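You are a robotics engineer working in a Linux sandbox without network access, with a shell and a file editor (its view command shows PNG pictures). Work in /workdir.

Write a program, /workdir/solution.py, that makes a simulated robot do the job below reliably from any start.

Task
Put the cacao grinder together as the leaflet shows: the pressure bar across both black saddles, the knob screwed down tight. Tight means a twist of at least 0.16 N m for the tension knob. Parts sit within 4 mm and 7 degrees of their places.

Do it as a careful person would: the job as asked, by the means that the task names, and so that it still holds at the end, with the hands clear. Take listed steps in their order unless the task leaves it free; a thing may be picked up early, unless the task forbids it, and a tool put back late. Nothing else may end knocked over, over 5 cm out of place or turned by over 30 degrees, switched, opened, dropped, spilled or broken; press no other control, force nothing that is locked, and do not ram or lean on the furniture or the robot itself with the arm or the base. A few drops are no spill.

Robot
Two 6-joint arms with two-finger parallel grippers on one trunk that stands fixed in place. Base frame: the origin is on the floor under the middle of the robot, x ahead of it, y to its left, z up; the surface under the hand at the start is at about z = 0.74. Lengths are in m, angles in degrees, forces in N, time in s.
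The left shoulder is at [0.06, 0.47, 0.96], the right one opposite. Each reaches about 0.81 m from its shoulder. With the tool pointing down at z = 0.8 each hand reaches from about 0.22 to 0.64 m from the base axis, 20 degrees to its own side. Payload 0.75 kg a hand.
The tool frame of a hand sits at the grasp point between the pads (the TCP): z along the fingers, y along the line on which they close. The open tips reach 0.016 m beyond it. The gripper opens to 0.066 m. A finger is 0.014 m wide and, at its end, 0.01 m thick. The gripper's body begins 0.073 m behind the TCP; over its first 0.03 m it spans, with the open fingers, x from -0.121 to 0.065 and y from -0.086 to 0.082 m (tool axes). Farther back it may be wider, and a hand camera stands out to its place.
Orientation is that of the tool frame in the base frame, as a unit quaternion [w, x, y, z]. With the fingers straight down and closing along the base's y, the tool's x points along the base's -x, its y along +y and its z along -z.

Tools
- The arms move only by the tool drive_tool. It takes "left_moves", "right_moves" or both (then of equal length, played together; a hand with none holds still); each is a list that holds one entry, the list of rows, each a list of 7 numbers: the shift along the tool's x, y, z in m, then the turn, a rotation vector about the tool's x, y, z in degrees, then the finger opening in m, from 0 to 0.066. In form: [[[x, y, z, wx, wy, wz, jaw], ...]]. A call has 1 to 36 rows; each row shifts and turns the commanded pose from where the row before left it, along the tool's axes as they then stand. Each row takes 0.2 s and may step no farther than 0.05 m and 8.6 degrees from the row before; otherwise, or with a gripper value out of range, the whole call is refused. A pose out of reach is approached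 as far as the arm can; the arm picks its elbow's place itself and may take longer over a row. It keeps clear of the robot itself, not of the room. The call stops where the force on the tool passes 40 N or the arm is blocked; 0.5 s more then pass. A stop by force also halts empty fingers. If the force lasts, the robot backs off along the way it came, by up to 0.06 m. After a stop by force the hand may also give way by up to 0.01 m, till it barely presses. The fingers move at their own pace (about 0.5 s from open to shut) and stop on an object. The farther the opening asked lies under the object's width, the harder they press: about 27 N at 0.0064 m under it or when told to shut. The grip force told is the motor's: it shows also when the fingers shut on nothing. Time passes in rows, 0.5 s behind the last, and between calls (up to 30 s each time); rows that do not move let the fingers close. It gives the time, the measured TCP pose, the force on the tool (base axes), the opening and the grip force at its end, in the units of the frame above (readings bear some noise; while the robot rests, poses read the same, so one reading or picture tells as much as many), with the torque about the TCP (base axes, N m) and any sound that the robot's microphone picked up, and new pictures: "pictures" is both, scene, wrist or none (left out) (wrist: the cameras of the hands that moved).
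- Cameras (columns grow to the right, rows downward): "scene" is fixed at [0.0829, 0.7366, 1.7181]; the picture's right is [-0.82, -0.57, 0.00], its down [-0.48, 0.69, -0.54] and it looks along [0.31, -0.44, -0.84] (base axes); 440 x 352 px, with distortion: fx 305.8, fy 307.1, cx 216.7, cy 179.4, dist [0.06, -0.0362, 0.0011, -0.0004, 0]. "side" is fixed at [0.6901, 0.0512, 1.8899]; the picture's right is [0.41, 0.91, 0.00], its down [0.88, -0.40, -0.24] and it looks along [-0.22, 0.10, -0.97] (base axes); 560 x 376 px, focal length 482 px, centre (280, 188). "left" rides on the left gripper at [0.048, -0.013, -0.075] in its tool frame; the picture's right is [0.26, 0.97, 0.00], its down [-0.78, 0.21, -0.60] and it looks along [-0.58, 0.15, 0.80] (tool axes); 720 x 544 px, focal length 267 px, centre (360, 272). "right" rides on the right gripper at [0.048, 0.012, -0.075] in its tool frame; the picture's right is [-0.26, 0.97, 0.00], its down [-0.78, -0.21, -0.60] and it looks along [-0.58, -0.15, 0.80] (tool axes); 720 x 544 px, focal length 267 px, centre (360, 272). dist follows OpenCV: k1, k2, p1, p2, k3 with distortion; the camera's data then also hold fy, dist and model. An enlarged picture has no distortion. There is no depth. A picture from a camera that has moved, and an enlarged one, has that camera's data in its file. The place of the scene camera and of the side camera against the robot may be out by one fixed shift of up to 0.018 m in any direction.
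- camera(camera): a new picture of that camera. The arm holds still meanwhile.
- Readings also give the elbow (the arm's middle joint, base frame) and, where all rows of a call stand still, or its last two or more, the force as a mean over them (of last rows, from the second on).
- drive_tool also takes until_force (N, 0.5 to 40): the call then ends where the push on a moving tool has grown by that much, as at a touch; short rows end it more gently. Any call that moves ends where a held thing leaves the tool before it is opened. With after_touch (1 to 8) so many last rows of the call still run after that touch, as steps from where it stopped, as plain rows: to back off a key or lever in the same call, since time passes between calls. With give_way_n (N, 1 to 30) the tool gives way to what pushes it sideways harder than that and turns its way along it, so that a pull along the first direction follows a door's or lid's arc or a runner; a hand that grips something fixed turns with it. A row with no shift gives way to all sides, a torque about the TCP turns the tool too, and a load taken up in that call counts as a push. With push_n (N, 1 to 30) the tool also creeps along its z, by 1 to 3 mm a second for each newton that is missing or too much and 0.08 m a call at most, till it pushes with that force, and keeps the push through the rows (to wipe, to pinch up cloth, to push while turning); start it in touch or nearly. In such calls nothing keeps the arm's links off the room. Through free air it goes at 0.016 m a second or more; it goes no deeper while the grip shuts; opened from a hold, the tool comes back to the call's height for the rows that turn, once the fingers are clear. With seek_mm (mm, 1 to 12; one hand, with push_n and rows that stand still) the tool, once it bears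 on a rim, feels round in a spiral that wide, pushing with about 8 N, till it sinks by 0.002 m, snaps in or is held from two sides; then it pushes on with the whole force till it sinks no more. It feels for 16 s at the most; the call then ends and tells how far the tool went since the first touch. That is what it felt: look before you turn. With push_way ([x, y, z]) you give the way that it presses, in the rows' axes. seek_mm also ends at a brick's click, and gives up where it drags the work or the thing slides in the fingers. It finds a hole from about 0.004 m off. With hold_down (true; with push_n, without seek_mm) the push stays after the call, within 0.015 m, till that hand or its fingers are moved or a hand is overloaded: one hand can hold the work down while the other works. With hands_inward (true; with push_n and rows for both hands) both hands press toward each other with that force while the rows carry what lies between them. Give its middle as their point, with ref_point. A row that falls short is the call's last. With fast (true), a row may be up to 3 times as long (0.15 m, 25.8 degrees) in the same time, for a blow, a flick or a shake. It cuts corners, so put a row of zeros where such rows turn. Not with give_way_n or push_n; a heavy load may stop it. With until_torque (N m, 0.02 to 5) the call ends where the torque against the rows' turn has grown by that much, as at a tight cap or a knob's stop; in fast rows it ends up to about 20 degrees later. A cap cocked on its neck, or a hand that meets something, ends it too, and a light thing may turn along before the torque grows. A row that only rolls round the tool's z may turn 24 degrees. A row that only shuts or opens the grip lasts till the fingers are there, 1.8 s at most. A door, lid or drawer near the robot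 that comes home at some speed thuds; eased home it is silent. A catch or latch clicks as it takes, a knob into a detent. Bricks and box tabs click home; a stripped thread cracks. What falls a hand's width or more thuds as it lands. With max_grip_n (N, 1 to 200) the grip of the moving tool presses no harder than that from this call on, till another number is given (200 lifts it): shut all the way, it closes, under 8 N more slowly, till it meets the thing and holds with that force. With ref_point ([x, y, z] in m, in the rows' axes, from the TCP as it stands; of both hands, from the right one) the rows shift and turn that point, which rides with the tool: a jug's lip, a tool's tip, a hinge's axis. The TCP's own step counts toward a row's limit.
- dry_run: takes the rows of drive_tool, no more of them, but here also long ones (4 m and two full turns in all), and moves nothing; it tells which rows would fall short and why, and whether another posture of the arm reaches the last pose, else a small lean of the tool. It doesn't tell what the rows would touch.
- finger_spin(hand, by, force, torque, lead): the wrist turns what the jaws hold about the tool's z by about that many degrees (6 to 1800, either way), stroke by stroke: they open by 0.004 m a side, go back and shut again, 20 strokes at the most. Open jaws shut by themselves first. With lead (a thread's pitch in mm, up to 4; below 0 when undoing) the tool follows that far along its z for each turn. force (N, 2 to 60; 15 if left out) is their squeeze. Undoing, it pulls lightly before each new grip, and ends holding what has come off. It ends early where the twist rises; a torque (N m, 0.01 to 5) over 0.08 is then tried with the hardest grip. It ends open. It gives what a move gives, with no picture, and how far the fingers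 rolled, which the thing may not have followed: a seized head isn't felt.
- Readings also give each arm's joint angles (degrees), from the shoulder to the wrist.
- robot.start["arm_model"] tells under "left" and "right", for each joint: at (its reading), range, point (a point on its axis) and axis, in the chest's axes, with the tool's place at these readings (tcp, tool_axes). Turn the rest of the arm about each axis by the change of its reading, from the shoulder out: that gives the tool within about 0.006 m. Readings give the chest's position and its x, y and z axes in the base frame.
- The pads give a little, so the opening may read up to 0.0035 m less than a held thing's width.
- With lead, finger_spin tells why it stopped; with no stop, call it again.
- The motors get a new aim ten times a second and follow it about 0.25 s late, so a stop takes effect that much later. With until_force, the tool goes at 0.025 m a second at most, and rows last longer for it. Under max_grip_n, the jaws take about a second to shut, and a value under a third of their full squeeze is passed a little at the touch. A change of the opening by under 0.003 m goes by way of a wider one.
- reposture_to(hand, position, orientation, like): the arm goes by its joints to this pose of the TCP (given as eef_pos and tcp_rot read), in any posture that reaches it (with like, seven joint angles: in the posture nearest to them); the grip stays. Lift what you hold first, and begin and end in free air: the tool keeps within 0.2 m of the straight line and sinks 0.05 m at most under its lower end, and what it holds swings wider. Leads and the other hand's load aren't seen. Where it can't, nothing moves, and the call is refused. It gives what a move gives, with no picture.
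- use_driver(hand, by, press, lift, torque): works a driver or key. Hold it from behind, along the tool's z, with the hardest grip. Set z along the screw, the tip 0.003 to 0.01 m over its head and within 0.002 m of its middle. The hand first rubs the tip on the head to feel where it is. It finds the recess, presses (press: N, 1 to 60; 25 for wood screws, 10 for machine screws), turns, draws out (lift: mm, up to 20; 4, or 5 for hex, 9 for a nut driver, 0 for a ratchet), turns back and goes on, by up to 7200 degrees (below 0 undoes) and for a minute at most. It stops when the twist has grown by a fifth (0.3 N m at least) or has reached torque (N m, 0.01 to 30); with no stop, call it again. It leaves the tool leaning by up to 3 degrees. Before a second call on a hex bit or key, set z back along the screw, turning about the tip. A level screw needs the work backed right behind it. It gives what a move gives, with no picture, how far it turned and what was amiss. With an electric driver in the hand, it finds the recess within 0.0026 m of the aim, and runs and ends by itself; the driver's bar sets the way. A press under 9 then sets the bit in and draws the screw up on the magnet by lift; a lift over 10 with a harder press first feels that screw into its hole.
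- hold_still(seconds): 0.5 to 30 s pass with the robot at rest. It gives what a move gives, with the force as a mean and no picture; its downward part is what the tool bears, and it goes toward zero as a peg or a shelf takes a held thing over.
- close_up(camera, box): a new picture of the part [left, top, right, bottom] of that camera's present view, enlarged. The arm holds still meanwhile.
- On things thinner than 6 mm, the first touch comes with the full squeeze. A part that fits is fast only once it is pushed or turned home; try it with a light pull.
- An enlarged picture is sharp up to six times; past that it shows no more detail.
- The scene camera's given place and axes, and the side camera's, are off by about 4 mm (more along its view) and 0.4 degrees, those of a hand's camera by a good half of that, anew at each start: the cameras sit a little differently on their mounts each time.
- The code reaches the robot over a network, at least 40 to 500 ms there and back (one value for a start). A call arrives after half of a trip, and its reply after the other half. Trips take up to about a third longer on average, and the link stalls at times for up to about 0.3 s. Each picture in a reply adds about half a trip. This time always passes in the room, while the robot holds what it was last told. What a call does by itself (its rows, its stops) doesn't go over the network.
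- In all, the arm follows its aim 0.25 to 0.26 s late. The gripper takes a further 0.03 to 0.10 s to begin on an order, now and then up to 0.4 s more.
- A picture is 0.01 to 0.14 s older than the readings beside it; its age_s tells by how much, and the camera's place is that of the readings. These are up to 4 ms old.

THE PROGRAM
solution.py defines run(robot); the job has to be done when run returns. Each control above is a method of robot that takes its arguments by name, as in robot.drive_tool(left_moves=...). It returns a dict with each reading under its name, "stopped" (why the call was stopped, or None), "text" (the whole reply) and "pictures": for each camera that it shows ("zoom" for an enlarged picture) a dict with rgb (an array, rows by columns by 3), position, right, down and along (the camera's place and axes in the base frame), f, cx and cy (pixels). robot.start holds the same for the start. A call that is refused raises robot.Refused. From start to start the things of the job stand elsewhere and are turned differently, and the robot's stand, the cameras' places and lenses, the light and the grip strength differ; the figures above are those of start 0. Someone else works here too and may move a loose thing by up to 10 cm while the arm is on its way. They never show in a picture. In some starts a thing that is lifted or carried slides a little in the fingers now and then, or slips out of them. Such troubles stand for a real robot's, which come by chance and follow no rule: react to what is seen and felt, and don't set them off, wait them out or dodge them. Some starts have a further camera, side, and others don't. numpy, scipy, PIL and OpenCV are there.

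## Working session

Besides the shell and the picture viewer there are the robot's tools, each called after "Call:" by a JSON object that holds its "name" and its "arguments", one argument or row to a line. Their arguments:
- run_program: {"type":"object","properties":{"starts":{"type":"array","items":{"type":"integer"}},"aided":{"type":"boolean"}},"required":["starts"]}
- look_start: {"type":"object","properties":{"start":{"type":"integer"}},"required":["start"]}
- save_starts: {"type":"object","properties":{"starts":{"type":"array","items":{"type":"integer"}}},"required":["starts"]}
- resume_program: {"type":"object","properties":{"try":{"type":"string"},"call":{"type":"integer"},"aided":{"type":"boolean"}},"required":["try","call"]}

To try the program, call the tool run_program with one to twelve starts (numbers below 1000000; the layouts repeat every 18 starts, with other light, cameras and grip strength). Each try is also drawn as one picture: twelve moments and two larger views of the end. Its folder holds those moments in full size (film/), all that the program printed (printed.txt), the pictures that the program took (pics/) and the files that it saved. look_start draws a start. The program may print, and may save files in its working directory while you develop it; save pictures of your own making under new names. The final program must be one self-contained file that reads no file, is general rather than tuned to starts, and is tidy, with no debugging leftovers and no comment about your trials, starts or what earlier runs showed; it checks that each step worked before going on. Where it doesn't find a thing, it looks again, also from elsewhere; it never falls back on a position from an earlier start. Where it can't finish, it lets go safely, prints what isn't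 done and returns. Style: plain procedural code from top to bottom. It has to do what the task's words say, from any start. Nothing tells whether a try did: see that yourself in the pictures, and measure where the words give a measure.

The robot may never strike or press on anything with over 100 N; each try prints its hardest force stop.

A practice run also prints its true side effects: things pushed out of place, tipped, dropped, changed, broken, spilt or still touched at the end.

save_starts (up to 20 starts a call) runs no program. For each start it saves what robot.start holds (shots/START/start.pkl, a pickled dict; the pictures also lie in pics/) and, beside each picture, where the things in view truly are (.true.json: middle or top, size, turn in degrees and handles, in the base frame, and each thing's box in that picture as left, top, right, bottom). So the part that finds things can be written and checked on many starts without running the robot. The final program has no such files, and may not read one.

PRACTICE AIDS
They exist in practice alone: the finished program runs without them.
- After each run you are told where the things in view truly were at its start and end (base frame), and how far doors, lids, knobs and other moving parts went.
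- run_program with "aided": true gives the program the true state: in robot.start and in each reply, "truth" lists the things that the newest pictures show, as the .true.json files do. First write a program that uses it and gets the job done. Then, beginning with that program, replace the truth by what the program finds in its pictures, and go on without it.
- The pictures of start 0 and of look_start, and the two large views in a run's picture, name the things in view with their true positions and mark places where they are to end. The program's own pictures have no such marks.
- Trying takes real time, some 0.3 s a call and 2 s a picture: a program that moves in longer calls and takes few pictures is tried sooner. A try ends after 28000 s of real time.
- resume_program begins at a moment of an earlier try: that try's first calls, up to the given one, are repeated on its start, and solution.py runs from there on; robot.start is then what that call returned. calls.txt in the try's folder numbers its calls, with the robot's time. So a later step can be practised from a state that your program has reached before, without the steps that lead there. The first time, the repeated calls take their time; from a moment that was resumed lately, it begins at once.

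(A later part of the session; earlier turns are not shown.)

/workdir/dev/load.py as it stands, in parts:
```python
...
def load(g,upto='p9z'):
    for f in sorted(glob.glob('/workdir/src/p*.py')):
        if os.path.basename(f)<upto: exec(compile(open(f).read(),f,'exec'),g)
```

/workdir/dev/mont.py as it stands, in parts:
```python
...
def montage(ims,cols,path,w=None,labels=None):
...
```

```bash
cd /workdir; cat src/p0_head.py src/p1_shape.py src/p2_parts.py
```

```text
"""Puts the cacao grinder together, steering by the hand cameras and shape models of the parts."""
import itertools

import cv2
import numpy as np
from scipy.spatial import ConvexHull
from scipy.spatial.transform import Rotation

cv2.setNumThreads(1)
MM = 0.001
UP = np.array([0.0, 0.0, 1.0])
inv = np.linalg.inv
norm = np.linalg.norm


# ---------------------------------------------------------------- poses

def rot(x=0.0, y=0.0, z=0.0):
    """Rotation matrix of a rotation vector in degrees."""
    return cv2.Rodrigues(np.radians([x, y, z]))[0]


def rotvec(R):
    return Rotation.from_matrix(R[:3, :3]).as_rotvec(degrees=True)


def frame(R=None, p=(0, 0, 0)):
    T = np.eye(4)
    if R is not None:
        T[:3, :3] = R
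    T[:3, 3] = p
    return T


def shift(x=0.0, y=0.0, z=0.0):
    return frame(p=(x, y, z))


def turn(x=0.0, y=0.0, z=0.0):
    return frame(rot(x, y, z))


def carry(T, points):
    return np.asarray(points) @ T[:3, :3].T + T[:3, 3]


def unit(v):
    return v / np.maximum(norm(v, axis=-1, keepdims=True), 1e-12)


def gap(A, B):
    """Distance and angle between two poses."""
    return norm(A[:3, 3] - B[:3, 3]), norm(rotvec(A[:3, :3].T @ B[:3, :3]))


def swing(a, b):
    """The shortest rotation that takes direction a to direction b."""
    axis = np.cross(a, b)
    if norm(axis) < 1e-9 and np.dot(a, b) < 0:
        axis = np.cross(a, [0.3, 0.5, 0.8])
    return rot(*unit(axis) * np.degrees(np.arctan2(norm(np.cross(a, b)), np.dot(a, b))))


# ---------------------------------------------------------------- shape models (lengths given in mm)
# An edge sample is a row: point, tangent, the normals of its two faces, bevel radius, smooth flag, length.

def edge_samples(a, b, n1, n2, bevel=0.0, smooth=False, spacing=1.5 * MM):
    a, b = np.asarray(a, float), np.asarray(b, float)
    length = norm(b - a)
    count = max(1, round((length - 2 * bevel) / spacing))
    along = bevel + (np.arange(count) + 0.5) / count * (length - 2 * bevel)
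    rest = np.r_[unit(b - a), n1, n2, bevel, smooth, length / count]
    return np.hstack([a + np.outer(along, unit(b - a)), np.tile(rest, (count, 1))])


def hull(corners, bevel=0.0, smooth=False):
    """A convex solid through these corners; a smooth one shows only its outline."""
    corners = np.array(corners, float) * MM
    shape = ConvexHull(corners)
    planes, edges = shape.equations, []
    for i, others in enumerate(shape.neighbors):
        for j in others:
            if j > i and planes[i, :3] @ planes[j, :3] < (0.999999 if smooth else 0.99):
                a, b = corners[np.intersect1d(shape.simplices[i], shape.simplices[j])]
                edges.append(edge_samples(a, b, planes[i, :3], planes[j, :3], bevel * MM, smooth))
    planes = planes[np.unique(planes.round(7) + 0.0, axis=0, return_index=True)[1]]
    return {"planes": planes, "radius": None, "hole": None, "edges": np.vstack(edges), "corners": corners}


def block(xs, ys, zs, bevel=0.0):
    return hull(list(itertools.product(xs, ys, zs)), bevel)


def circle_edges(radius, z, facing, outward=1, bevel=0.0):
    """The rim where a flat face that looks along facing * z meets a round wall."""
    count = int(np.clip(2 * np.pi * radius / 1.0, 36, 240))
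    angle = np.arange(count) * 2 * np.pi / count
    radial = np.stack([np.cos(angle), np.sin(angle), 0 * angle], 1)
    rest = np.tile([0, 0, facing, bevel * MM, 0, 2 * np.pi * radius * MM / count], (count, 1))
    return np.hstack([(radial * radius + UP * z) * MM, np.cross(UP, radial), outward * radial, rest])


def rod(radius, z0, z1, bevel=0.0):
    """A round solid along z."""
    radial = [np.array([np.cos(a), np.sin(a), 0]) for a in np.radians(np.arange(0, 360, 6))]
    half = rot(z=3)
    edges = [circle_edges(radius, z0, -1, bevel=bevel), circle_edges(radius, z1, 1, bevel=bevel)]
    edges += [edge_samples((r * radius + UP * (z0 + bevel)) * MM, (r * radius + UP * (z1 - bevel)) * MM,
                           half @ r, half.T @ r, smooth=True) for r in radial]
    corners = np.array([r * radius + UP * z for r in radial[::3] for z in (z0, z1)]) * MM
    return {"planes": np.array([[0, 0, -1, z0 * MM], [0, 0, 1, -z1 * MM]]), "radius": radius * MM,
            "hole": None, "edges": np.vstack(edges), "corners": corners}


def star(radius, wave, lobes, z0, z1, bevel):
    """A solid along z with a wavy outline."""
    angle = np.radians(np.arange(0, 360, 3))
    ring = (radius + wave * np.cos(lobes * angle))[:, None] * np.stack([np.cos(angle), np.sin(angle), 0 * angle], 1)
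    sides = np.roll(ring, -1, 0) - ring
    outward = unit(np.cross(sides, UP))
    edges = []
    for i, point in enumerate(ring):
        edges.append(edge_samples((point + UP * (z0 + bevel)) * MM, (point + UP * (z1 - bevel)) * MM,
                                  outward[i - 1], outward[i], smooth=True))
        for z, facing in ((z0, -UP), (z1, UP)):
            edges.append([np.r_[(point + sides[i] / 2 + UP * z) * MM, unit(sides[i]), outward[i], facing,
                                bevel * MM, 0, norm(sides[i]) * MM]])
    corners = np.vstack([ring[::4] + UP * z0, ring[::4] + UP * z1]) * MM
    return {**rod(radius - wave, z0, z1), "edges": np.vstack(edges), "corners": corners}


def pierced(solid, hole, *mouths):
    """The solid with a hole along z. The hole, and its chamfered mouth, are given as the solids that fill them."""
    rims = np.vstack([filler["edges"] for filler in (hole, *mouths)])
    rims = rims[np.abs(rims[:, 5]) < 0.5]
    rims[:, [6, 7, 9, 10]] *= -1
    walls = hole["planes"][np.abs(hole["planes"][:, 2]) < 0.5]
    return {**solid, "hole": {"planes": walls, "radius": hole["radius"]}, "edges": np.vstack([solid["edges"], rims])}


def depth_inside(solid, points):
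    """How deep the points lie in the solid; negative outside."""
    depth = np.full(len(points), np.inf)
    if len(solid["planes"]):
        depth = -(points @ solid["planes"][:, :3].T + solid["planes"][:, 3]).max(1)
    if solid["radius"]:
        depth = np.minimum(depth, solid["radius"] - np.hypot(points[:, 0], points[:, 1]))
    if solid.get("hole"):
        depth = np.minimum(depth, -depth_inside(solid["hole"], points))
    return depth


def model(*solids, creases=()):
    """Joins solids, dropping the edges that lie buried or in a seam; creases are further edges to look for."""
    edges = list(creases)
    for solid in solids:
        own = solid["edges"]
        keep = np.ones(len(own), bool)
        for other in solids:
            if other is not solid:
                for n1, n2 in ((own[:, 6:9], own[:, 9:12]), (own[:, 9:12], own[:, 6:9])):
                    keep &= depth_inside(other, own[:, :3] + 0.2 * MM * n1 - 0.1 * MM * n2) < 0
        edges.append(own[keep])
    corners = np.vstack([solid["corners"] for solid in solids])
    corners = corners[ConvexHull(corners).vertices]
    middle = (corners.min(0) + corners.max(0)) / 2
    return {"solids": solids, "edges": np.vstack(edges), "corners": corners, "middle": middle,
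            "reach": norm(corners - middle, axis=1).max()}


def ray_span(solid, eye, rays):
    """Where the rays eye + t * ray enter and leave a convex solid."""
    enter, leave = np.full(len(rays), -np.inf), np.full(len(rays), np.inf)
    if len(solid["planes"]):
        slope = solid["planes"][:, :3] @ rays.T + 1e-15
        t = -(solid["planes"][:, :3] @ eye + solid["planes"][:, 3])[:, None] / slope
        enter, leave = np.where(slope < 0, t, -np.inf).max(0), np.where(slope > 0, t, np.inf).min(0)
    if solid["radius"]:
        a, b = (rays[:, :2] ** 2).sum(1) + 1e-15, rays[:, :2] @ eye[:2]
        root = b * b - a * (eye[:2] @ eye[:2] - solid["radius"] ** 2)
        half = np.sqrt(np.maximum(root, 0))
        enter = np.maximum(enter, np.where(root > 0, (-b - half) / a, np.inf))
        leave = np.minimum(leave, (-b + half) / a)
    return enter, leave


def first_hit(shape, T, eye, rays):
    """The t at which each ray eye + t * ray first meets the placed shape; infinite if it misses."""
    eye, rays = carry(inv(T), eye), rays @ T[:3, :3]
    hit = np.full(len(rays), np.inf)
    offset = shape["middle"] - eye
    near = np.flatnonzero(offset @ offset - (unit(rays) @ offset) ** 2 < shape["reach"] ** 2)
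    for solid in shape["solids"] if len(near) else ():
        enter, leave = ray_span(solid, eye, rays[near])
        if solid["hole"]:
            hole_in, hole_out = ray_span(solid["hole"], eye, rays[near])
            enter = np.where((hole_in <= enter) & (hole_out > enter), hole_out, enter)
        hit[near] = np.minimum(hit[near], np.where((enter < leave) & (leave > 0), enter, np.inf))
    return hit


# ---------------------------------------------------------------- the parts and the hand
# In the grinder's frame x runs along the runners' axles, the front looks along -y and z = 0 is its foot.

def square(half, z0, z1, bevel=0.0):
    return block((-half, half), (-half, half), (z0, z1), bevel)


def base_shape():
    angle = np.radians(np.arange(0, 360, 9))
    outline = np.stack([np.cos(angle), np.sin(angle)], 1)
    outline /= norm(outline, 3.69, axis=1, keepdims=True)
    body = hull([(*point * half, z) for half, z in ((100, 4), (98, 45), (96.4, 59.9), (85, 70.4))
                 for point in outline], smooth=True)
    return model(body, rod(71.6, 70.4, 72.3), *SHAFT["solids"])


def cradle_shape():
    solids = [pierced(block((-22.75, 22.75), (-12.9, 12.9), (40.6, 59), 0.35), square(7.46, 40.6, 59))]
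    for s in (1, -1):
        solids.append(pierced(block((-7.9, 7.9), (s * 12.9, s * 86), (47, 58.9), 0.35),
                              block((-2.95, 2.95), (s * 43.86, s * 81.55), (47, 58.9))))
        for xs in ((s * 23.6, s * 32.45), (s * 68.9, s * 77.6)):
            foot = ((33.94, 0), (33.94, 8.75), (16.97, 15.8))
            prong = ((4.54, 15.8), (16.97, 15.8), (11.95, 41), (6.38, 41), (4.54, 37.8))
            solids.append(hull([(x, k * y, z) for x in xs for k in (1, -1) for y, z in foot], 0.35))
            solids += [hull([(x, k * y, z) for x in xs for y, z in prong], 0.35) for k in (1, -1)]
        solids += [block((s * 32.45, s * 68.9), (k * 28.4, k * 33.94), (0, 8.4), 0.35) for k in (1, -1)]
    return model(*solids)


def finger(side, opening, grown=0.0):
    """The two solids of a finger in the tool frame, the opening in mm."""
    layers = (((-5, 5), (0, 1.8), 16 + grown), ((-23.3, 15), (5.2, 25.4), -35), ((-29, 27), (6, 29), -47),
              ((-31, 27), (7, 29), -57), ((-26, 18), (8, 29), -73))
    return [hull([(x + i * grown, side * (opening / 2 + y + j * grown), z) for xs, ys, z in part
                  for i, x in zip((-1, 1), xs) for j, y in zip((-1, 1), ys)]) for part in (layers[:2], layers[1:])]


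SHAFT = model(rod(8.7, 72.3, 123), square(5.9, 123, 165), square(4.4, 165, 167), rod(3.85, 167, 206.3),
              rod(2.95, 206.3, 208))
SHAPES = {
    "base": base_shape(),
    "drum": model(pierced(rod(95, 0, 72), rod(93.1, 0, 72)), pierced(rod(93.1, 0, 12), rod(9.3, 0, 12)),
                  pierced(rod(15.75, 12, 49.2), rod(9.3, 12, 49.2)),
                  pierced(rod(15.15, 49.2, 50.4), rod(9.3, 49.2, 50.4))),
    "ring": model(pierced(rod(16, 0, 8), rod(9, 1, 7), rod(9.9, 0, 8))),
    "cradle": cradle_shape(),
    "runner": model(rod(26, -16.3, 16.3, 2), rod(4, -26.5, 26.5, 0.8)),
    "saddle": model(block((-26.6, 26.6), (-7.9, 7.9), (26.5, 38), 0.8),
                    *[block((s * 18.65, s * 26.65), (-4, 4), (0, 26.5), 0.6) for s in (1, -1)]),
    "scraper": model(block((-21, 21), (-6.8, 6.8), (62.1, 78), 1.2), block((-18.2, 18.2), (-2, 2), (0, 62.1), 0.5)),
    "bar": model(pierced(block((-68, 68), (-11, 11), (0, 10), 0.2), square(7.15, 0, 10))),
    "seat": model(pierced(rod(13, 0, 8), rod(4.4, 0.8, 7.2), rod(5.2, 0, 8))),
    "spring": model(pierced(rod(9.2, 0, 20, 1), rod(6.8, 0, 20))),
    "knob": model(star(17.8, 1.75, 5, 12.5, 25, 1.7), rod(9.9, 0, 12.5)),
}
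HAND_BODY = [block((-30, 20), (-84, 82), (-103, -74)), block((40, 64), (-24, 24), (-92, -68)),
             block((-119, -78), (-23, 23), (-130, -95)), block((-78, -30), (-18, 18), (-125, -103)),
             block((-42, 28), (-30, 30), (-230, -103))]
```

```bash
cd /workdir; cat src/p3_fit.py src/p4_arm.py; cat solution.py; cat dev/common.py dev/load.py tr.py
```

```text
# ---------------------------------------------------------------- fitting shapes to pictures
# A view holds a picture and its camera's pose. A scene is a list of (shape, pose).

def make_view(picture, pose=None):
    if pose is None:
        pose = frame(np.stack([picture["right"], picture["down"], picture["along"]], 1), picture["position"])
        pose[:3, :3] = Rotation.from_matrix(pose[:3, :3]).as_matrix()
    return {"rgb": picture["rgb"], "pose": pose, "f": picture["f"], "blurred": {},
            "centre": np.array([picture["cx"], picture["cy"]]) - 0.5}


def project(view, points):
    local = carry(inv(view["pose"]), points)
    return local[..., :2] / np.maximum(local[..., 2:], 1e-3) * view["f"] + view["centre"]


def pixel_rays(view, pixels):
    flat = (np.asarray(pixels, float) - view["centre"]) / view["f"]
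    return np.concatenate([flat, np.ones(flat.shape[:-1] + (1,))], -1) @ view["pose"][:3, :3].T


def in_picture(view, pixels, margin=3):
    height, width = view["rgb"].shape[:2]
    return ((pixels >= margin) & (pixels < [width - margin, height - margin])).all(-1)


def blurred(view, sigma):
    """The logarithm of the picture, so that an edge counts the same in light and shade."""
    if sigma not in view["blurred"]:
        view["blurred"][sigma] = cv2.GaussianBlur(np.log(view["rgb"].astype(np.float32) + 14), (0, 0), sigma)
    return view["blurred"][sigma]


def sample(image, pixels):
    pixels = pixels.astype(np.float32)
    return cv2.remap(image, pixels[..., 0], pixels[..., 1], cv2.INTER_LINEAR, borderMode=cv2.BORDER_REPLICATE)


def seen_edges(view, scene, blockers=(), most=400):
    """The scene's edge samples that the view shows: points, tangents, outward ways, and which are outlines."""
    eye, rows = view["pose"][:3, 3], []
    for shape, T in scene:
        edges = shape["edges"]
        sight = unit(carry(inv(T), eye) - edges[:, :3])
        front1, front2 = (sight * edges[:, 6:9]).sum(1) > 0, (sight * edges[:, 9:12]).sum(1) > 0
        keep = (front1 != front2) | (front1 & front2 & (edges[:, 13] == 0))
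        keep &= in_picture(view, project(view, carry(T, edges[:, :3])))
        edges, sight, outline = edges[keep], sight[keep], (front1 != front2)[keep]
        n1, n2, bevel = edges[:, 6:9], edges[:, 9:12], edges[:, 12:13]
        across = np.cross(edges[:, 3:6], sight)
        weight = norm(across, axis=1) * edges[:, 14]
        across = unit(across) * np.sign((across * (n1 + n2)).sum(1))[:, None]
        outward = np.where(outline[:, None], across, unit(n1 + n2))
        points = edges[:, :3] + bevel * (outward - (n1 + n2) / (1 + (n1 * n2).sum(1))[:, None])
        rows.append(np.column_stack([carry(T, points), edges[:, 3:6] @ T[:3, :3].T, outward @ T[:3, :3].T, outline,
                                     weight / norm(carry(T, points) - eye, axis=1) * shape.get("weight", 1),
                                     carry(T, edges[:, :3] + 0.3 * MM * unit(n1 + n2))]))
    rows = np.vstack(rows)
    for limit, things in ((3 * most, list(scene) + list(blockers)), (most, ())):
        if len(rows) > limit:
            total = np.cumsum(rows[:, 10])
            rows = rows[np.unique(np.searchsorted(total, (np.arange(limit) + 0.5) / limit * total[-1]))]
            rows[:, 10] = 1
        for shape, T in things:
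            rows = rows[first_hit(shape, T, eye, rows[:, 11:] - eye) > 1]
    return rows[:, :3], rows[:, 3:6], rows[:, 6:9], rows[:, 9] > 0


def image_normals(view, points, tangents):
    pixels = project(view, points)
    along = unit(project(view, points + 1e-4 * tangents) - pixels)
    return pixels, np.stack([-along[:, 1], along[:, 0]], 1)


def find_edges(view, pixels, normals, reach):
    """The three clearest edges within reach pixels of each point along its normal: offsets and strengths."""
    stride = 1 if reach < 12 else 2 if reach < 30 else 4
    image = blurred(view, 0.8 * stride)
    steps = np.arange(-int(reach / stride) - 2, int(reach / stride) + 3) * stride
    line = pixels[:, None] + steps[:, None] * normals[:, None]
    along = np.stack([normals[:, 1], -normals[:, 0]], 1)[:, None] * (1.5 + stride)
    strips = np.stack([sample(image, line + k * along) for k in (-1, 0, 1)])
    slopes = strips[:, :, 2:] - strips[:, :, :-2]
    mean = slopes.mean(0)
    strength = np.sqrt((mean ** 2).mean(2)) - 0.7 * np.sqrt(((slopes - mean) ** 2).mean((0, 3)))
    left, mid, right = strength[:, :-2], strength[:, 1:-1], strength[:, 2:]
    peak = np.where((mid >= left) & (mid > right) & in_picture(view, line[:, 2:-2], 1), np.maximum(mid, 0), 0)
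    offsets = steps[2:-2] + stride * np.clip(0.5 * (left - right) / np.minimum(left - 2 * mid + right, -1e-9), -1, 1)
    best = np.argsort(-peak, 1)[:, :3]
    peak = np.take_along_axis(peak, best, 1)
    return np.take_along_axis(offsets, best, 1), peak ** 2 / (peak ** 2 + 0.07 ** 2)


def nudge(step, pivot):
    """The motion for a small step (shift, then rotation vector in radians) about the pivot."""
    R = rot(*np.degrees(step[3:]))
    return frame(R, pivot + step[:3] - R @ pivot)


def spread(shifts, turns, axes=np.eye(3)):
    """The information matrix of a pose that is known to so many mm and degrees along the given axes."""
    info = np.zeros((6, 6))
    info[:3, :3] = axes @ np.diag(np.broadcast_to(np.array(shifts) * MM, 3) ** -2.0) @ axes.T
    info[3:, 3:] = axes @ np.diag(np.broadcast_to(np.radians(turns), 3) ** -2.0) @ axes.T
    return info


def edge_slopes(view, points, normals, pivot):
    """How each point moves along its image normal with a small step of the scene about the pivot."""
    R, eye = view["pose"][:3, :3], view["pose"][:3, 3]
    local = (points - eye) @ R
    pull = np.column_stack([normals, -(normals * local[:, :2]).sum(1) / local[:, 2]]) * (view["f"] / local[:, 2:]) @ R.T
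    return np.hstack([pull, np.cross(points - pivot, pull)])


def fit(views, scene, prior, reach, blockers=(), start=None, pivot=None, most=400):
    """Moves the scene as one body until its edges lie on the pictures' edges.

    reach is how far off (m) an edge may be at first. Gives the motion, the share of edges found and the
    information matrix of the result about the pivot."""
    motion = np.eye(4) if start is None else start
    pivot = carry(scene[0][1], scene[0][0]["middle"]) if pivot is None else pivot
    pixel = min(norm(pivot - view["pose"][:3, 3]) / view["f"] for view in views)
    reach, share, info = max(reach / pixel, 4.0), 0.0, prior
    while True:
        found = []
        for view in views:
            placed = [(shape, motion @ T) for shape, T in scene]
            points, tangents, _, _ = seen_edges(view, placed, list(blockers) + view.get("blockers", []), most)
            if len(points) >= 8:
                pixels, normals = image_normals(view, points, tangents)
                offsets, strengths = find_edges(view, pixels, normals, reach)
                targets = (pixels * normals).sum(1)[:, None] + offsets
                found.append((view, carry(inv(motion), points), normals, targets, strengths))
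        if not found:
            return motion, 0.0, prior
        for width in np.maximum(reach * np.array([0.5, 0.4, 0.3, 0.22, 0.16]), 0.9):
            centre = carry(motion, pivot)
            info = prior.copy()
            pull = -prior @ np.r_[centre - pivot, np.radians(rotvec(motion))]
            support = []
            for view, points, normals, targets, strengths in found:
                points = carry(motion, points)
                miss = targets - (project(view, points) * normals).sum(1)[:, None]
                weights = strengths * np.exp(-0.5 * (miss / width) ** 2)
                weights *= 0.12 / width ** 2 / (weights.sum(1, keepdims=True) + 0.3)
                slopes = edge_slopes(view, points, normals, centre)
                info += slopes.T @ (slopes * weights.sum(1, keepdims=True))
                pull += slopes.T @ (weights * miss).sum(1)
                support.append((strengths * np.exp(-0.5 * (miss / max(1.3, 0.25 * MM / pixel)) ** 2)).max(1))
            motion = nudge(np.linalg.solve(info, pull), centre) @ motion
            share = np.concatenate(support).mean()
        if reach <= 4:
            return motion, share, info
        reach = max(reach * 0.42, 4.0)


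def edge_maps(view, scale):
    """For eight directions, how clearly the shrunken picture has an edge across that direction."""
    if ("maps", scale) not in view["blurred"]:
        small = cv2.resize(blurred(view, 0.8), None, fx=1 / scale, fy=1 / scale, interpolation=cv2.INTER_AREA)
        gx, gy = cv2.Sobel(small, -1, 1, 0) / 4, cv2.Sobel(small, -1, 0, 1) / 4
        xx, xy, yy = (cv2.GaussianBlur(product.mean(2), (0, 0), 0.8) for product in (gx * gx, gx * gy, gy * gy))
        total, angles = xx + yy, np.arange(8) * np.pi / 4
        maps = [((xx - yy) * np.cos(a) + 2 * xy * np.sin(a)) / (total + 0.08 ** 2) for a in angles]
        view["blurred"]["maps", scale] = np.maximum(np.array(maps, np.float32), 0) ** 2
    return view["blurred"]["maps", scale]


def slide_search(view, scene, reach, blockers=(), count=1):
    """Slides the scene's edges over the picture by up to reach (m). Gives the best (score, motion) pairs."""
    points, tangents, _, _ = seen_edges(view, scene, list(blockers) + view.get("blockers", []), 250)
    if len(points) < 8:
        return []
    pixels, normals = image_normals(view, points, tangents)
    middle = points.mean(0)
    depth = carry(inv(view["pose"]), middle)[2]
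    scale = int(np.clip(np.ptp(pixels, axis=0).max() / 70, 1, 6))
    span = int(min(reach / depth * view["f"] / scale + 1, 60))
    maps = np.pad(edge_maps(view, scale), ((0, 0), (span, span + 2), (span, span + 2)), constant_values=0.1)
    cells = np.round((pixels + 0.5) / scale - 0.5).astype(int)
    ways = np.round(np.arctan2(normals[:, 1], normals[:, 0]) / (np.pi / 8)).astype(int) % 8
    score = sum(maps[w, y:y + 2 * span + 1, x:x + 2 * span + 1] for w, (x, y) in zip(ways, cells)) / len(cells)
    ys, xs = np.nonzero(score >= cv2.dilate(score, np.ones((5, 5))))
    results = []
    for i in np.argsort(-score[ys, xs])[:count]:
        slide = np.array([xs[i] - span, ys[i] - span, 0]) * scale * depth / view["f"]
        results.append((score[ys[i], xs[i]], frame(p=view["pose"][:3, :3] @ slide)))
    return results


# ---------------------------------------------------------------- the arms
# An arm's joints read off their true angles by an offset and by some give under gravity ("errors" holds the
# six offsets and the six gives). "eye" is its camera's pose in the tool frame.

SHOULDER = np.array([0.06, 0.47, 0.96])
UPPER_ARM, FOREARM, HAND = np.array([0.05958, 0.0, 0.30005]), 0.3, 0.19977
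LOWEST = np.array([-170, -100, 24, -170, 10, -172])
HIGHEST = np.array([170, 67, 172, 170, 119, 172])
FRICTION, FRICTION_GROWTH = np.array([0.25, 0.7, 0.45, 0.25, 0.28, 0.36]), np.array([0, 0.06, 0, 0, 0, 0])
SAG, SCATTER = np.array([0, 0.18, 0.1, 0.5, 0.3, 0]), np.array([0.04, 0.1, 0.12, 0.1, 0.12, 0.1])
DOWN = np.diag([-1.0, 1.0, -1.0])
OPEN = 0.066


def chain(side, q):
    """The frames of the six joints, each turning about its own z, y, y, x, y, x; the tool's frame comes last."""
    steps = (frame(rot(z=-side * q[0]), SHOULDER * [1, side, 1]), turn(y=q[1]), frame(rot(y=q[2] - 90), UPPER_ARM),
             turn(x=-side * q[3]), frame(rot(y=q[4]), (FOREARM, 0, 0)), turn(x=-side * q[5]),
             frame(rot(y=90), (HAND, 0, 0)))
    return list(itertools.accumulate(steps, np.matmul))


def jacobian(side, q, point):
    """How the point (m) and the tool's turn (degrees) change with each degree of each joint."""
    frames = chain(side, q)[:6]
    axes = np.array([T[:3, k] * (1 if k == 1 else -side) for T, k in zip(frames, (2, 1, 1, 0, 1, 0))])
    return np.hstack([np.radians(np.cross(axes, point - np.array(frames)[:, :3, 3])), axes]).T


def gravity_torque(arm, q):
    frames = chain(arm["side"], q)
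    masses = ((0.8, 1, (0.02, 0, 0.2)), (0.32, 2, (0.1, 0, 0)), (0.41, 3, (0.25, 0, 0)), (0.12, 4, (0.045, 0, 0)),
              (0.62, 6, (-0.012, 0, -0.11)), (arm["load"], 6, (0, 0, 0.02)))
    return sum(np.degrees(jacobian(arm["side"], q, carry(frames[link], at))[2]) * -9.81 * mass * (np.arange(6) <= link)
               for mass, link, at in masses)


def joint_errors(arm, q):
    return arm["errors"][:6] + arm["errors"][6:] * gravity_torque(arm, q)


def tool_pose(arm, q=None):
    """Where the tool truly is at these readings."""
    q = arm["q"] if q is None else q
    return chain(arm["side"], q + joint_errors(arm, q))[-1]


def solve(side, poses):
    """The true joint angles, elbow up, for each tool pose; not a number where it is out of reach."""
    R = poses[..., :3, :3]
    x, y, z = np.moveaxis(poses[..., :3, 3] - HAND * R[..., 2] - SHOULDER * [1, side, 1], -1, 0)
    heading, out, upper = np.arctan2(y, x), np.hypot(x, y), norm(UPPER_ARM)
    cosine = (upper ** 2 + out ** 2 + z ** 2 - FOREARM ** 2) / (2 * upper * np.hypot(out, z))
    rise = np.arctan2(z, out) + np.arccos(np.where(np.abs(cosine) < 1, cosine, np.nan))
    dip = -np.arctan2(z - upper * np.sin(rise), out - upper * np.cos(rise))
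    along = np.stack([np.cos(heading) * np.cos(dip), np.sin(heading) * np.cos(dip), -np.sin(dip)], -1)
    across = np.stack([-np.sin(heading), np.cos(heading), 0 * heading], -1)
    M = np.stack([along, across, np.cross(along, across)], -2) @ R
    shoulder = np.arctan2(UPPER_ARM[2], UPPER_ARM[0]) - rise
    return np.degrees(np.stack([-side * heading, shoulder, dip + np.pi / 2 - shoulder,
                                -side * np.arctan2(M[..., 1, 2], -M[..., 2, 2]), np.arccos(M[..., 0, 2].clip(-1, 1)),
                                -side * np.arctan2(M[..., 0, 1], -M[..., 0, 0])], -1))


def within_limits(q):
    bracket_at_forearm = (np.abs(q[..., 5]) > 120) & (q[..., 4] > 104)
    return ((q > LOWEST) & (q < HIGHEST)).all(-1) & ~bracket_at_forearm


def joints_for(arm, T):
    """The readings at which the tool truly is at T, or None."""
    q = solve(arm["side"], T)
    if np.isnan(q).any():
        return None
    return q - joint_errors(arm, q - arm["errors"][:6])


def read_pose(arm, reply):
    w, x, y, z = reply[arm["hand"] + "_tcp_rot"]
    return frame(Rotation.from_quat([x, y, z, w]).as_matrix(), reply[arm["hand"] + "_eef_pos"])


def take_readings(arm, reply):
    """Keeps the opening and the joint angles, sharpened by the pose reading."""
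    q = np.delete(np.array(reply[arm["hand"] + "_joint angles"], float), 2)
    read, reckoned = read_pose(arm, reply), chain(arm["side"], q)[-1]
    miss = np.r_[read[:3, 3] - reckoned[:3, 3], rotvec(read @ inv(reckoned))]
    weight = np.repeat([1 / (0.1 * MM), 1 / 0.04], 3)
    slopes = np.vstack([jacobian(arm["side"], q, read[:3, 3]) * weight[:, None], np.eye(6) / 0.035])
    arm["q"] = q + np.linalg.lstsq(slopes, np.r_[miss * weight, np.zeros(6)], rcond=None)[0]
    arm["opening"] = reply[arm["hand"] + "_gripper_width"]


def make_arm(robot, hand):
    arm = {"robot": robot, "hand": hand, "side": 1 if hand == "left" else -1, "errors": np.zeros(12), "load": 0.0,
           "jaw": OPEN, "held": None, "way": np.zeros(6)}
    take_readings(arm, robot.start)
    arm["eye"] = inv(read_pose(arm, robot.start)) @ make_view(robot.start["pictures"][hand])["pose"]
    arm["aim"], arm["goal"], arm["command"] = arm["q"], arm["q"], read_pose(arm, robot.start)
    return arm


def send(arm, aims, pace=1.0, rest=0, **options):
    """Runs the motors' aim through these joint angles. Tells whether it got through without a stop."""
    poses, last = [], arm["aim"]
    for aim in aims:
        count = 1
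        while True:
            steps = [chain(arm["side"], q)[-1] for q in np.linspace(last, aim, count + 1)]
            longest = max(max(np.array(gap(a, b)) / [0.045, 8.0]) for a, b in zip(steps, steps[1:])) / pace
            if longest <= 1:
                break
            count = max(count + 1, int(count * longest))
        poses, last = poses + steps[1:], aim
    poses += [poses[-1] if poses else arm["command"]] * rest
    moves = [inv(a) @ b for a, b in zip([arm["command"]] + poses, poses)]
    rows = [[float(x) for x in (*move[:3, 3], *rotvec(move), arm["jaw"])] for move in moves]
    arm["aim"], arm["command"] = last, poses[-1]
    for first in range(0, len(rows), 36):
        arm["reply"] = arm["robot"].drive_tool(**{arm["hand"] + "_moves": [rows[first:first + 36]]}, **options)
        take_readings(arm, arm["reply"])
        if arm["reply"]["stopped"]:
            arm["aim"], arm["goal"], arm["command"] = arm["q"], arm["q"], read_pose(arm, arm["reply"])
            return False
    return True


def sync(arm, q):
    """Goes to these joint angles by an absolute order, after which the robot's commanded pose is known exactly."""
    T = chain(arm["side"], q + lead(arm, q, 0))[-1]
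    x, y, z, w = Rotation.from_matrix(T[:3, :3]).as_quat().tolist()
    arm["reply"] = arm["robot"].reposture_to(hand=arm["hand"], position=T[:3, 3].tolist(), orientation=[w, x, y, z],
                                             like=np.insert(q, 2, 0).tolist())
    take_readings(arm, arm["reply"])
    arm["aim"], arm["command"], arm["way"] = q + lead(arm, q, 0), T, np.zeros(6)


def lead(arm, q, way):
    """How far the motors' aim must lie from q for each joint to get there, moving this way (0: at rest)."""
    torque = gravity_torque(arm, q)
    return way * (FRICTION + FRICTION_GROWTH * np.abs(torque)) - SAG * torque


def follow(arm, path, pace=1.0, **options):
    """Moves the joints through these readings, leading each by its friction."""
    aims, last = [], arm["q"]
    for q in path:
        arm["way"] = np.where(np.abs(q - last) > 0.05, np.sign(q - last), 0)
        aims.append(q + lead(arm, q, arm["way"]))
        last = q
    arm["goal"] = last
    return send(arm, aims, pace, **options)


def settle(arm, T, point, within=0.5 * MM, height=1.5 * MM, tries=6):
    """Corrects by the readings until this point of the tool is where T puts it. Gives the distance left."""
    tolerance = np.array([within, within, height, 1.0, 1.0, 0.7]) * 0.5
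    for attempt in range(tries + 1):
        now = tool_pose(arm)
        miss = np.r_[carry(T, point) - carry(now, point), rotvec(T @ inv(now))]
        if attempt == tries or norm(miss / tolerance) < 2.2:
            return norm(miss[:2])
        slopes = jacobian(arm["side"], arm["q"], carry(now, point)) / tolerance[:, None]
        best = None
        for used in itertools.product((0, 1), repeat=6):
            step = np.linalg.solve((slopes * used).T @ (slopes * used) + np.eye(6), (slopes * used).T @ (miss / tolerance))
            turning_back = np.sign(step) != arm["way"]
            scatter = used * SCATTER * (1 + 0.7 * turning_back)
            cost = norm(miss / tolerance - slopes @ step) ** 2 + norm(slopes * scatter) ** 2
            if any(used) and (best is None or cost < best[0]):
                best = cost, step
        step = best[1]
        way = np.sign(step.round(6))
        fresh = arm["q"] + step + lead(arm, arm["q"], way * 0.9)
        aim = np.where((way == arm["way"]) & (way != 0), arm["aim"] + step, fresh)
        arm["way"], arm["goal"] = way, arm["q"] + step
        if not send(arm, np.linspace(arm["aim"], aim, 3)[1:]):
            return np.inf
import sys,pickle,os; sys.path.insert(0,'/workdir/dev')
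from load import load; load(globals())
def down(p,yaw=0,pitch=0,spin=0): return frame(rot(z=yaw)@rot(y=-pitch)@DOWN@rot(z=spin),p)
SURVEY={'left':[((.33,.62,1.05),0,0,0),((.55,.62,1.04),0,5,0),((.55,.30,1.05),-20,10,-20),((.33,.28,1.06),0,-5,0),((.33,.0,1.05),-60,15,-60),((.40,.10,1.05),10,20,-20),((.5,.08,1.05),-40,28,-40),((.62,.14,1.05),-30,45,-150),((.45,.35,1.05),-70,25,80),((.68,.42,1.04),-5,35,160)],
 'right':[((.33,-.3,1.05),0,0,0),((.33,-.02,1.05),55,12,55),((.4,-.05,1.05),10,25,20),((.52,-.08,1.05),40,28,40),((.55,-.32,1.04),15,5,15),((.64,-.2,1.05),25,40,150),((.42,-.1,1.05),80,25,-60)]}
def run(robot):
    A={h:make_arm(robot,h) for h in('left','right')}; V=[]; LOG=[]
    def log(a,tag): LOG.append((tag,a['hand'],a['aim'].copy(),a['goal'].copy(),a['q'].copy(),a['way'].copy(),gravity_torque(a,a['q']),a['reply']['t']))
    def park(a): follow(a,[solve(a['side'],down((.3,.47*a['side'],1.1)))]); log(a,'park')
    for a in A.values(): sync(a,solve(a['side'],down((.3,.47*a['side'],1.1))))
    for h in('left','right'):
        a=A[h]
        for p in SURVEY[h]:
            follow(a,[solve(a['side'],down(*p))],pictures='wrist'); log(a,'survey')
            V.append((h,a['q'].copy(),a['opening'],a['reply']['pictures'][h]))
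            for box in([20,0,380,272],[340,0,700,272]): V.append((h,a['q'].copy(),a['opening'],robot.close_up(camera=h,box=box)['pictures']['zoom']))
        park(a)
    pickle.dump((V,{h:A[h]['eye'] for h in A},robot.start['truth']),open('survey.pkl','wb'))
    a=A['left']; rng=np.random.default_rng(int(a['q'][0]*1000)%1000)
    real=robot.drive_tool; n=[0]
    def counted(**k): n[0]+=1; return real(**k)
    a['robot']=type('R',(),{'drive_tool':staticmethod(counted)})
    out=open('settle.txt','w')
    for k in range(10):
        q=np.array([25,0,(75,55,42,33,27)[k%5],0,0,0.])+rng.normal(size=6)*[5,0,1,10,0,30]; q[1]=(82-q[2])*0.62+5+rng.normal()*1.5; q[4]=180-q[1]-q[2]-rng.uniform(15,35)
        if k%2: follow(a,[q+[0,-2,-4,0,0,0]])
        follow(a,[q]); log(a,'far')
        for it in range(2): send(a,[],rest=3); log(a,'rest')
        T=shift(*rng.normal(size=2)*0.003,-0.02)@tool_pose(a,q); g=joints_for(a,T)
        if g is None: continue
        follow(a,[g],pace=0.2); log(a,'near'); pt=np.array([0,0,0.02]); e0=(carry(tool_pose(a),pt)-carry(T,pt))*1000; n[0]=0
        e=settle(a,T,pt); log(a,'settled'); P=tool_pose(a); c=n[0]
        way=np.array([0,1,0,0,0,0]); q1=a['q']+[0,0.6,0,0,0,0]; follow(a,[a['q']+[0,0.3,0,0,0,0],q1]); log(a,'dip')
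        print(round(q[2]),e0.round(1),c,((carry(P,pt)-carry(T,pt))*1000).round(1),round(gap(P,T)[1],1),'dip',((carry(tool_pose(a),pt)-carry(tool_pose(a,q1),pt))*1000).round(1),round(P[2,3],3),file=out)
    pickle.dump(LOG,open('log.pkl','wb'))
import sys,glob,pickle,json,time,os
os.environ.setdefault('OPENBLAS_NUM_THREADS','1')
sys.path.insert(0,'/workdir/dev')
from mont import montage
def _load(g,upto='p9'):
    for f in sorted(glob.glob('/workdir/src/p*.py')):
        if os.path.basename(f)<upto: exec(compile(open(f).read(),f,'exec'),g)
_load(globals())
np.set_printoptions(precision=3,suppress=True,linewidth=200)
def draw(view,scene,blockers=(),im=None,col=(255,0,255),most=1500,r=1):
    im=view['rgb'].copy() if im is None else im
    P,t,o,ol=seen_edges(view,scene,list(blockers)+view.get('blockers',[]),most)
    for u,k in zip(project(view,P),ol): cv2.circle(im,(int(u[0]*16),int(u[1]*16)),int(r*12),col if k else (0,255,255),-1,cv2.LINE_AA,4)
    return im
import glob,os
def load(g,upto='p9z'):
    for f in sorted(glob.glob('/workdir/src/p*.py')):
        if os.path.basename(f)<upto: exec(compile(open(f).read(),f,'exec'),g)
import json,glob,collections
def truth(s):
    T={}
    for f in glob.glob(f'shots/{s}/pics/*.true.json'):
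        for t in json.load(open(f))['things']:
            T[(t['name'],tuple(t['centre']))]=t
    return sorted(T.values(),key=lambda t:t['name'])
if __name__=='__main__':
    by=collections.defaultdict(list)
    for s in range(18):
        for t in truth(s): by[t['name']].append((s,t))
    for n,l in by.items():
        print(n,set(tuple(t['size']) for s,t in l), set(k for s,t in l for k in t))
        print('  '+'; '.join(f"{s}:{t['centre'][0]*1000:.0f},{t['centre'][1]*1000:.0f},{t['centre'][2]*1000:.0f} y{t['yaw']:.0f} t{t['tilt']}" for s,t in l))
```

View /workdir/start0/pics/000_side.png

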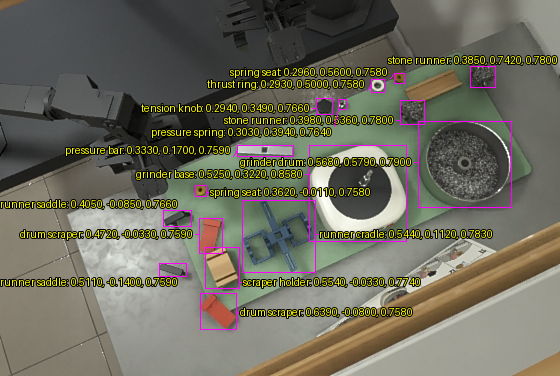

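```bash
cd /workdir; cat dev/mont.py; python3 tr.py | cut -c1-900; ls runs/008_start0 runs/008_start0/pics | head -30; du -sh runs; df -h /workdir
```

```text
import cv2,numpy as np
def montage(ims,cols,path,w=None,labels=None):
    ims=[im if im.ndim==3 else np.dstack([im]*3) for im in ims]
    if w: ims=[cv2.resize(im,(w,int(w*ims[0].shape[0]/ims[0].shape[1])),interpolation=cv2.INTER_AREA if w<im.shape[1] else cv2.INTER_CUBIC) for im in ims]
    ims=[np.ascontiguousarray(im).astype(np.uint8) for im in ims]
    if labels:
        for im,l in zip(ims,labels): cv2.putText(im,str(l),(3,14),0,0.45,(255,255,0),1,cv2.LINE_AA)
    while len(ims)%cols: ims.append(np.zeros_like(ims[0]))
    cv2.imwrite(path,np.vstack([np.hstack(ims[i:i+cols]) for i in range(0,len(ims),cols)])[...,::-1])
drum scraper {(0.042, 0.014, 0.078)} {'yaw', 'tilt', 'foot_top_z', 'centre', 'name', 'box', 'size'}
  0:639,-80,758 y-67 t81; 0:472,-33,759 y-125 t85; 1:526,-268,754 y76 t90; 1:668,-107,779 y-58 t0; 2:440,-189,759 y-129 t85; 2:466,-107,759 y-36 t85; 3:579,-222,759 y-27 t85; 3:617,44,779 y57 t0; 4:364,36,759 y46 t85; 4:491,-135,759 y179 t85; 5:588,-213,758 y-53 t97; 5:608,-264,745 y160 t85; 6:680,-115,750 y-23 t85; 6:315,35,759 y14 t85; 7:576,-177,757 y-140 t81; 7:453,-120,759 y77 t85; 8:384,-28,759 y102 t85; 8:620,-62,759 y-163 t85; 9:418,-103,759 y30 t85; 9:624,-256,754 y134 t73; 10:396,-277,759 y134 t85; 10:400,-89,759 y58 t85; 11:591,-284,759 y-31 t85; 11:333,-295,759 y-1 t85; 12:300,47,759 y176 t85; 12:566,-163,745 y-37 t85; 13:519,-162,757 y-64 t94; 13:569,-177,779 y150 t0; 14:647,-146,759 y-81 t85; 14:653,-59,759 y53 t85; 15:617,-179,759 y-25 t85; 15:410,-80,759 y-177 t85; 16:413,-111,759 y-59 t85; 16:714,110,779 y101 t0; 17:594,-263,779 y-177 t0; 17:336,-208,764 y-34 t94
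grinder base {(0.2, 0.201, 0.208)} {'yaw', 'tilt', 'foot_top_z', 'centre', 'name', 'box', 'size'}
  0:525,322,858 y86 t0; 1:517,167,858 y-91 t0; 2:515,215,858 y-90 t0; 3:462,160,858 y-90 t0; 4:510,234,858 y-90 t0; 5:512,210,858 y-90 t0; 6:511,293,858 y-89 t0; 7:634,232,858 y3 t0; 8:515,321,858 y-92 t0; 9:519,179,858 y-90 t0; 10:512,110,858 y-90 t0; 11:469,88,858 y-90 t0; 12:511,306,858 y-91 t0; 13:467,265,858 y-90 t0; 14:561,264,858 y-91 t0; 15:512,210,858 y-90 t0; 16:562,260,858 y-90 t0; 17:511,160,858 y-90 t0
grinder drum {(0.19, 0.19, 0.072)} {'yaw', 'tilt', 'foot_top_z', 'centre', 'name', 'box', 'size'}
  0:568,579,790 y-157 t0; 1:541,470,790 y-67 t0; 2:577,451,790 y99 t0; 3:483,395,790 y-90 t0; 4:588,492,790 y82 t0; 5:533,445,790 y-90 t0; 6:527,528,790 y-89 t0; 7:603,540,790 y-116 t0; 8:570,638,790 y-96 t0; 9:570,393,790 y91 t0; 10:557,406,790 y-139 t0; 11:513,416,790 y-104 t0; 12:598,547,790 y2 t0; 13:451,489,790 y175 t0; 14:602,580,790 y101 t0; 15:541,488,790 y115 t0; 16:594,527,790 y-10 t0; 17:557,395,790 y-162 t0
pressure bar {(0.136, 0.022, 0.01)} {'yaw', 'tilt', 'foot_top_z', 'centre', 'name', 'box', 'size'}
  0:333,170,759 y-117 t0; 1:356,-100,759 y-91 t0; 2:360,-74,759 y-115 t0; 3:296,76,759 y105 t0; 4:366,-71,759 y-127 t0; 5:411,-167,759 y171 t0; 6:362,20,759 y-89 t0; 7:393,232,759 y-70 t0; 8:352,82,759 y112 t0; 9:353,-80,759 y-108 t0; 10:358,-160,759 y-90 t0; 11:316,-183,759 y-90 t0; 12:351,39,759 y-91 t0; 13:316,-84,759 y-78 t0; 14:394,-37,759 y-66 t0; 15:358,-60,759 y-90 t0; 16:417,3,759 y167 t0; 17:357,-110,759 y-90 t0
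pressure spring {(0.019, 0.018, 0.02)} {'yaw', 'tilt', 'foot_top_z', 'centre', 'name', 'box', 'size'}
  0:303,394,764 y-92 t0; 1:311,112,764 y12 t0; 2:442,482,764 y35 t0; 3:469,516,764 y144 t0; 4:301,542,764 y137 t0; 5:299,297,764 y-17 t0; 6:353,189,764 y125 t0; 7:629,389,764 y18 t0; 8:372,296,764 y-19 t0; 9:421,461,764 y-123 t0; 10:305,476,764 y115 t0; 11:603,143,764 y-118 t0; 12:322,715,764 y88 t0; 13:288,91,764 y125 t0; 14:567,396,764 y-69 t0; 15:646,292,764 y73 t0; 16:364,316,764 y-171 t0; 17:334,361,764 y-127 t0
runner cradle {(0.155, 0.172, 0.059)} {'yaw', 'tilt', 'foot_top_z', 'centre', 'name', 'box', 'size'}
  0:544,112,783 y-90 t0; 1:547,-49,783 y-91 t0; 2:551,0,783 y-90 t0; 3:498,-55,783 y-90 t0; 4:546,19,783 y-90 t0; 5:540,-24,783 y96 t0; 6:550,79,783 y-89 t0; 7:607,33,783 y-89 t0; 8:543,105,783 y-92 t0; 9:554,-36,783 y-90 t0; 10:583,-109,783 y5 t0; 11:506,-127,783 y-90 t0; 12:543,107,783 y94 t0; 13:479,33,783 y-177 t0; 14:594,48,783 y-91 t0; 15:570,-19,783 y-101 t0; 16:598,45,783 y-90 t0; 17:581,-69,783 y-5 t0
runner saddle {(0.053, 0.016, 0.038)} {'yaw', 'tilt', 'foot_top_z', 'centre', 'name', 'box', 'size'}
  0:405,-85,766 y89 t18; 0:511,-140,759 y49 t0; 1:418,-21,773 y-91 t0; 1:314,-117,773 y79 t0; 2:301,27,766 y177 t18; 2:632,-209,766 y146 t18; 3:385,-216,773 y39 t0; 3:622,-118,759 y78 t0; 4:416,43,773 y-90 t0; 4:621,-138,773 y79 t0; 5:299,94,773 y99 t0; 5:357,-5,773 y-160 t0; 6:390,-106,773 y12 t0; 6:422,16,773 y-89 t0; 7:470,264,773 y-25 t0; 7:387,119,773 y-7 t0; 8:286,2,773 y96 t0; 8:467,-168,759 y167 t180; 9:543,-273,759 y-178 t0; 9:472,-156,773 y-90 t0; 10:314,-135,773 y-109 t0; 10:460,-337,748 y1 t90; 11:411,-304,773 y-146 t0; 11:374,-51,773 y-22 t0; 12:344,192,773 y40 t0; 12:411,33,773 y-91 t0; 13:361,99,773 y-46 t0; 13:395,-93,773 y-6 t0; 14:522,-72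,773 y99 t0; 14:569,-181,766 y94 t18; 15:675,154,759 y96 t0; 15:452,-164,773 y127 t0; 16:528,-107,773 y1 t0; 16:634,-178,766 y-85 t18; 17:414,12,773 y101 t0; 17:468,-88,773 y-101 t0
scraper holder {(0.05, 0.077, 0.04)} {'yaw', 'tilt', 'foot_top_z', 'centre', 'name', 'size'}
  0:554,-33,774 y-90 t0; 2:561,-145,774 y-90 t0; 4:556,-126,774 y-90 t0; 7:619,-112,774 y-89 t0; 8:549,-40,774 y-92 t0; 12:549,-55,774 y-91 t0; 17:557,-199,774 y-90 t0
spring seat {(0.026, 0.026, 0.008)} {'yaw', 'tilt', 'foot_top_z', 'centre', 'name', 'box', 'size'}
  0:296,560,758 y144 t0; 0:362,-11,758 y106 t0; 1:652,246,758 y-120 t0; 1:674,159,744 y-176 t0; 2:399,378,758 y81 t0; 2:384,245,758 y42 t0; 3:610,184,752 y122 t50; 3:372,-148,758 y-39 t0; 4:291,483,758 y113 t0; 4:331,301,758 y-114 t0; 5:643,95,758 y-159 t0; 5:382,-98,758 y-37 t0; 6:292,326,758 y85 t0; 6:454,-84,758 y-84 t0; 7:362,377,758 y50 t0; 7:346,434,758 y127 t0; 8:309,379,758 y39 t0; 8:311,496,758 y58 t0; 9:350,343,758 y78 t0; 9:307,31,758 y141 t0; 10:675,140,744 y-19 t0; 10:306,132,758 y146 t0; 11:386,259,758 y-150 t0; 11:263,-104,758 y-135 t0; 12:393,492,758 y139 t0; 12:395,116,758 y1 t0; 13:288,167,758 y176 t0; 13:299,215,758 y-159 t0; 14:438,413,758 y95 t0; 14:374,202,758 y-122 t0; 15:300,123,758 y-79 t0; 15:380,160,758 y40 t0; 16:382,369,758 y-145 t0; 16:432,383,758 y-167 t0; 17:297,15,758 y-180 t0; 17:370,60,758 y-111 t0
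stone runner {(0.053, 0.052, 0.052)} {'yaw', 'tilt', 'foot_top_z', 'centre', 'name', 'box', 'size'}
  0:398,536,780 y98 t0; 0:385,742,780 y-11 t0; 1:341,309,780 y10 t4; 1:313,427,780 y34 t8; 2:367,607,780 y-154 t0; 2:318,418,780 y-22 t0; 3:392,552,780 y-6 t8; 3:281,324,780 y160 t13; 4:313,630,780 y-13 t0; 4:399,632,780 y-84 t0; 5:386,696,766 y-28 t112; 5:373,419,780 y-115 t8; 6:385,696,780 y129 t8; 6:364,479,780 y27 t8; 7:447,717,765 y-97 t105; 7:435,411,780 y82 t0; 8:323,633,780 y-76 t2; 8:415,737,780 y-97 t8; 9:348,577,780 y-62 t4; 9:317,414,780 y106 t4; 10:373,273,780 y-85 t0; 10:393,614,766 y73 t172; 11:341,483,780 y24 t22; 11:320,197,780 y74 t4; 12:324,471,780 y-136 t0; 12:401,696,780 y-154 t0; 13:301,671,780 y49 t3; 13:393,667,780 y39 t8; 14:412,606,784 y-91 t2; 14:371,465,780 y-163 t0; 15:343,323,780 y125 t0; 15:326,408,780 y89 t0; 16:420,723,765 y-156 t73; 16:360,474,780 y72 t0; 17:386,561,780 y-87 t0; 17:356,420,784 y-90 t2
tension knob {(0.038, 0.036, 0.025)} {'yaw', 'tilt', 'foot_top_z', 'centre', 'name', 'box', 'size'}
  0:294,349,766 y-111 t0; 1:312,225,766 y48 t0; 2:395,33,766 y-110 t0; 3:359,-30,766 y63 t0; 4:298,188,766 y-77 t0; 5:388,55,766 y-59 t0; 6:345,139,766 y152 t0; 7:368,-37,766 y128 t0; 8:327,203,766 y-126 t0; 9:430,-11,766 y-165 t0; 10:485,-236,766 y-94 t0; 11:284,-14,766 y13 t0; 12:419,-67,766 y-27 t0; 13:604,192,766 y-9 t0; 14:405,131,766 y-91 t0; 15:339,53,766 y-78 t0; 16:354,123,766 y169 t0; 17:465,-238,766 y-118 t0
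thrust ring {(0.032, 0.032, 0.008)} {'yaw', 'tilt', 'foot_top_z', 'centre', 'name', 'box', 'size'}
  0:293,500,758 y-142 t0; 1:314,154,758 y177 t0; 2:413,427,758 y177 t0; 3:327,181,758 y104 t0; 4:354,410,758 y140 t0; 5:387,341,758 y174 t0; 6:429,82,758 y-163 t0; 7:692,375,758 y-135 t0; 8:583,493,758 y163 t0; 9:334,276,758 y126 t0; 10:425,-31,758 y1 t0; 11:505,240,758 y92 t0; 12:360,300,758 y151 t0; 13:315,441,758 y176 t0; 14:721,300,744 y124 t0; 15:318,177,758 y160 t0; 16:428,432,758 y1 t0; 17:366,174,758 y-54 t0
green cutting board {(0.84, 0.36, 0.014)} {'yaw', 'tilt', 'foot_top_z', 'centre', 'name', 'box', 'size'}
  1:477,168,747 y-91 t0; 3:423,160,747 y-90 t0; 5:473,210,747 y-90 t0; 6:471,292,747 y-89 t0; 9:479,179,747 y-90 t0; 11:429,88,747 y-90 t0; 13:427,265,747 y-90 t0; 14:522,264,747 y-91 t0; 15:473,210,747 y-90 t0
runner rest {(0.14, 0.048, 0.009)} {'yaw', 'tilt', 'foot_top_z', 'centre', 'name', 'box', 'size'}
  10:358,410,759 y-90 t0
runs/008_start0:
calls.txt
film
film.png
log.pkl
pics
printed.txt
repost.txt
solution.py
survey.pkl

runs/008_start0/pics:
000_left.json
000_left.png
000_right.json
000_right.png
000_scene.json
000_scene.png
000_side.json
000_side.png
002_left.json
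002_left.png
004_zoom.json
004_zoom.png
005_zoom.json
005_zoom.png
006_left.json
006_left.png
007_zoom.json
007_zoom.png
2.3G	runs
Filesystem      Size  Used Avail Use% Mounted on
/dev/vda        252G  3.9G   78G   5% /
```

```bash
cd /workdir/dev; cat > s1.py <<'EOF'
from common import *
def survey(s):
    f=glob.glob(f'/workdir/runs/00[89]_start{s}/survey.pkl')[0]
    return pickle.load(open(f,'rb'))
if __name__=='__main__':
    V,E,T=survey(int(sys.argv[1]))
    montage([v[3]['rgb'] for v in V[::3]],5,'/tmp/m.png',w=380,labels=range(17))
    print(T[:3], len(T))
EOF
python3 s1.py 3
```

```text
[{'name': 'grinder base', 'centre': [0.462, 0.16, 0.858], 'size': [0.2, 0.201, 0.208], 'yaw': -90.0, 'tilt': 0, 'foot_top_z': [0.754, 0.962]}, {'name': 'grinder drum', 'centre': [0.483, 0.395, 0.79], 'size': [0.19, 0.19, 0.072], 'yaw': -90.0, 'tilt': 0, 'foot_top_z': [0.754, 0.826]}, {'name': 'thrust ring', 'centre': [0.327, 0.181, 0.758], 'size': [0.032, 0.032, 0.008], 'yaw': 104.0, 'tilt': 0, 'foot_top_z': [0.754, 0.762]}] 16
```

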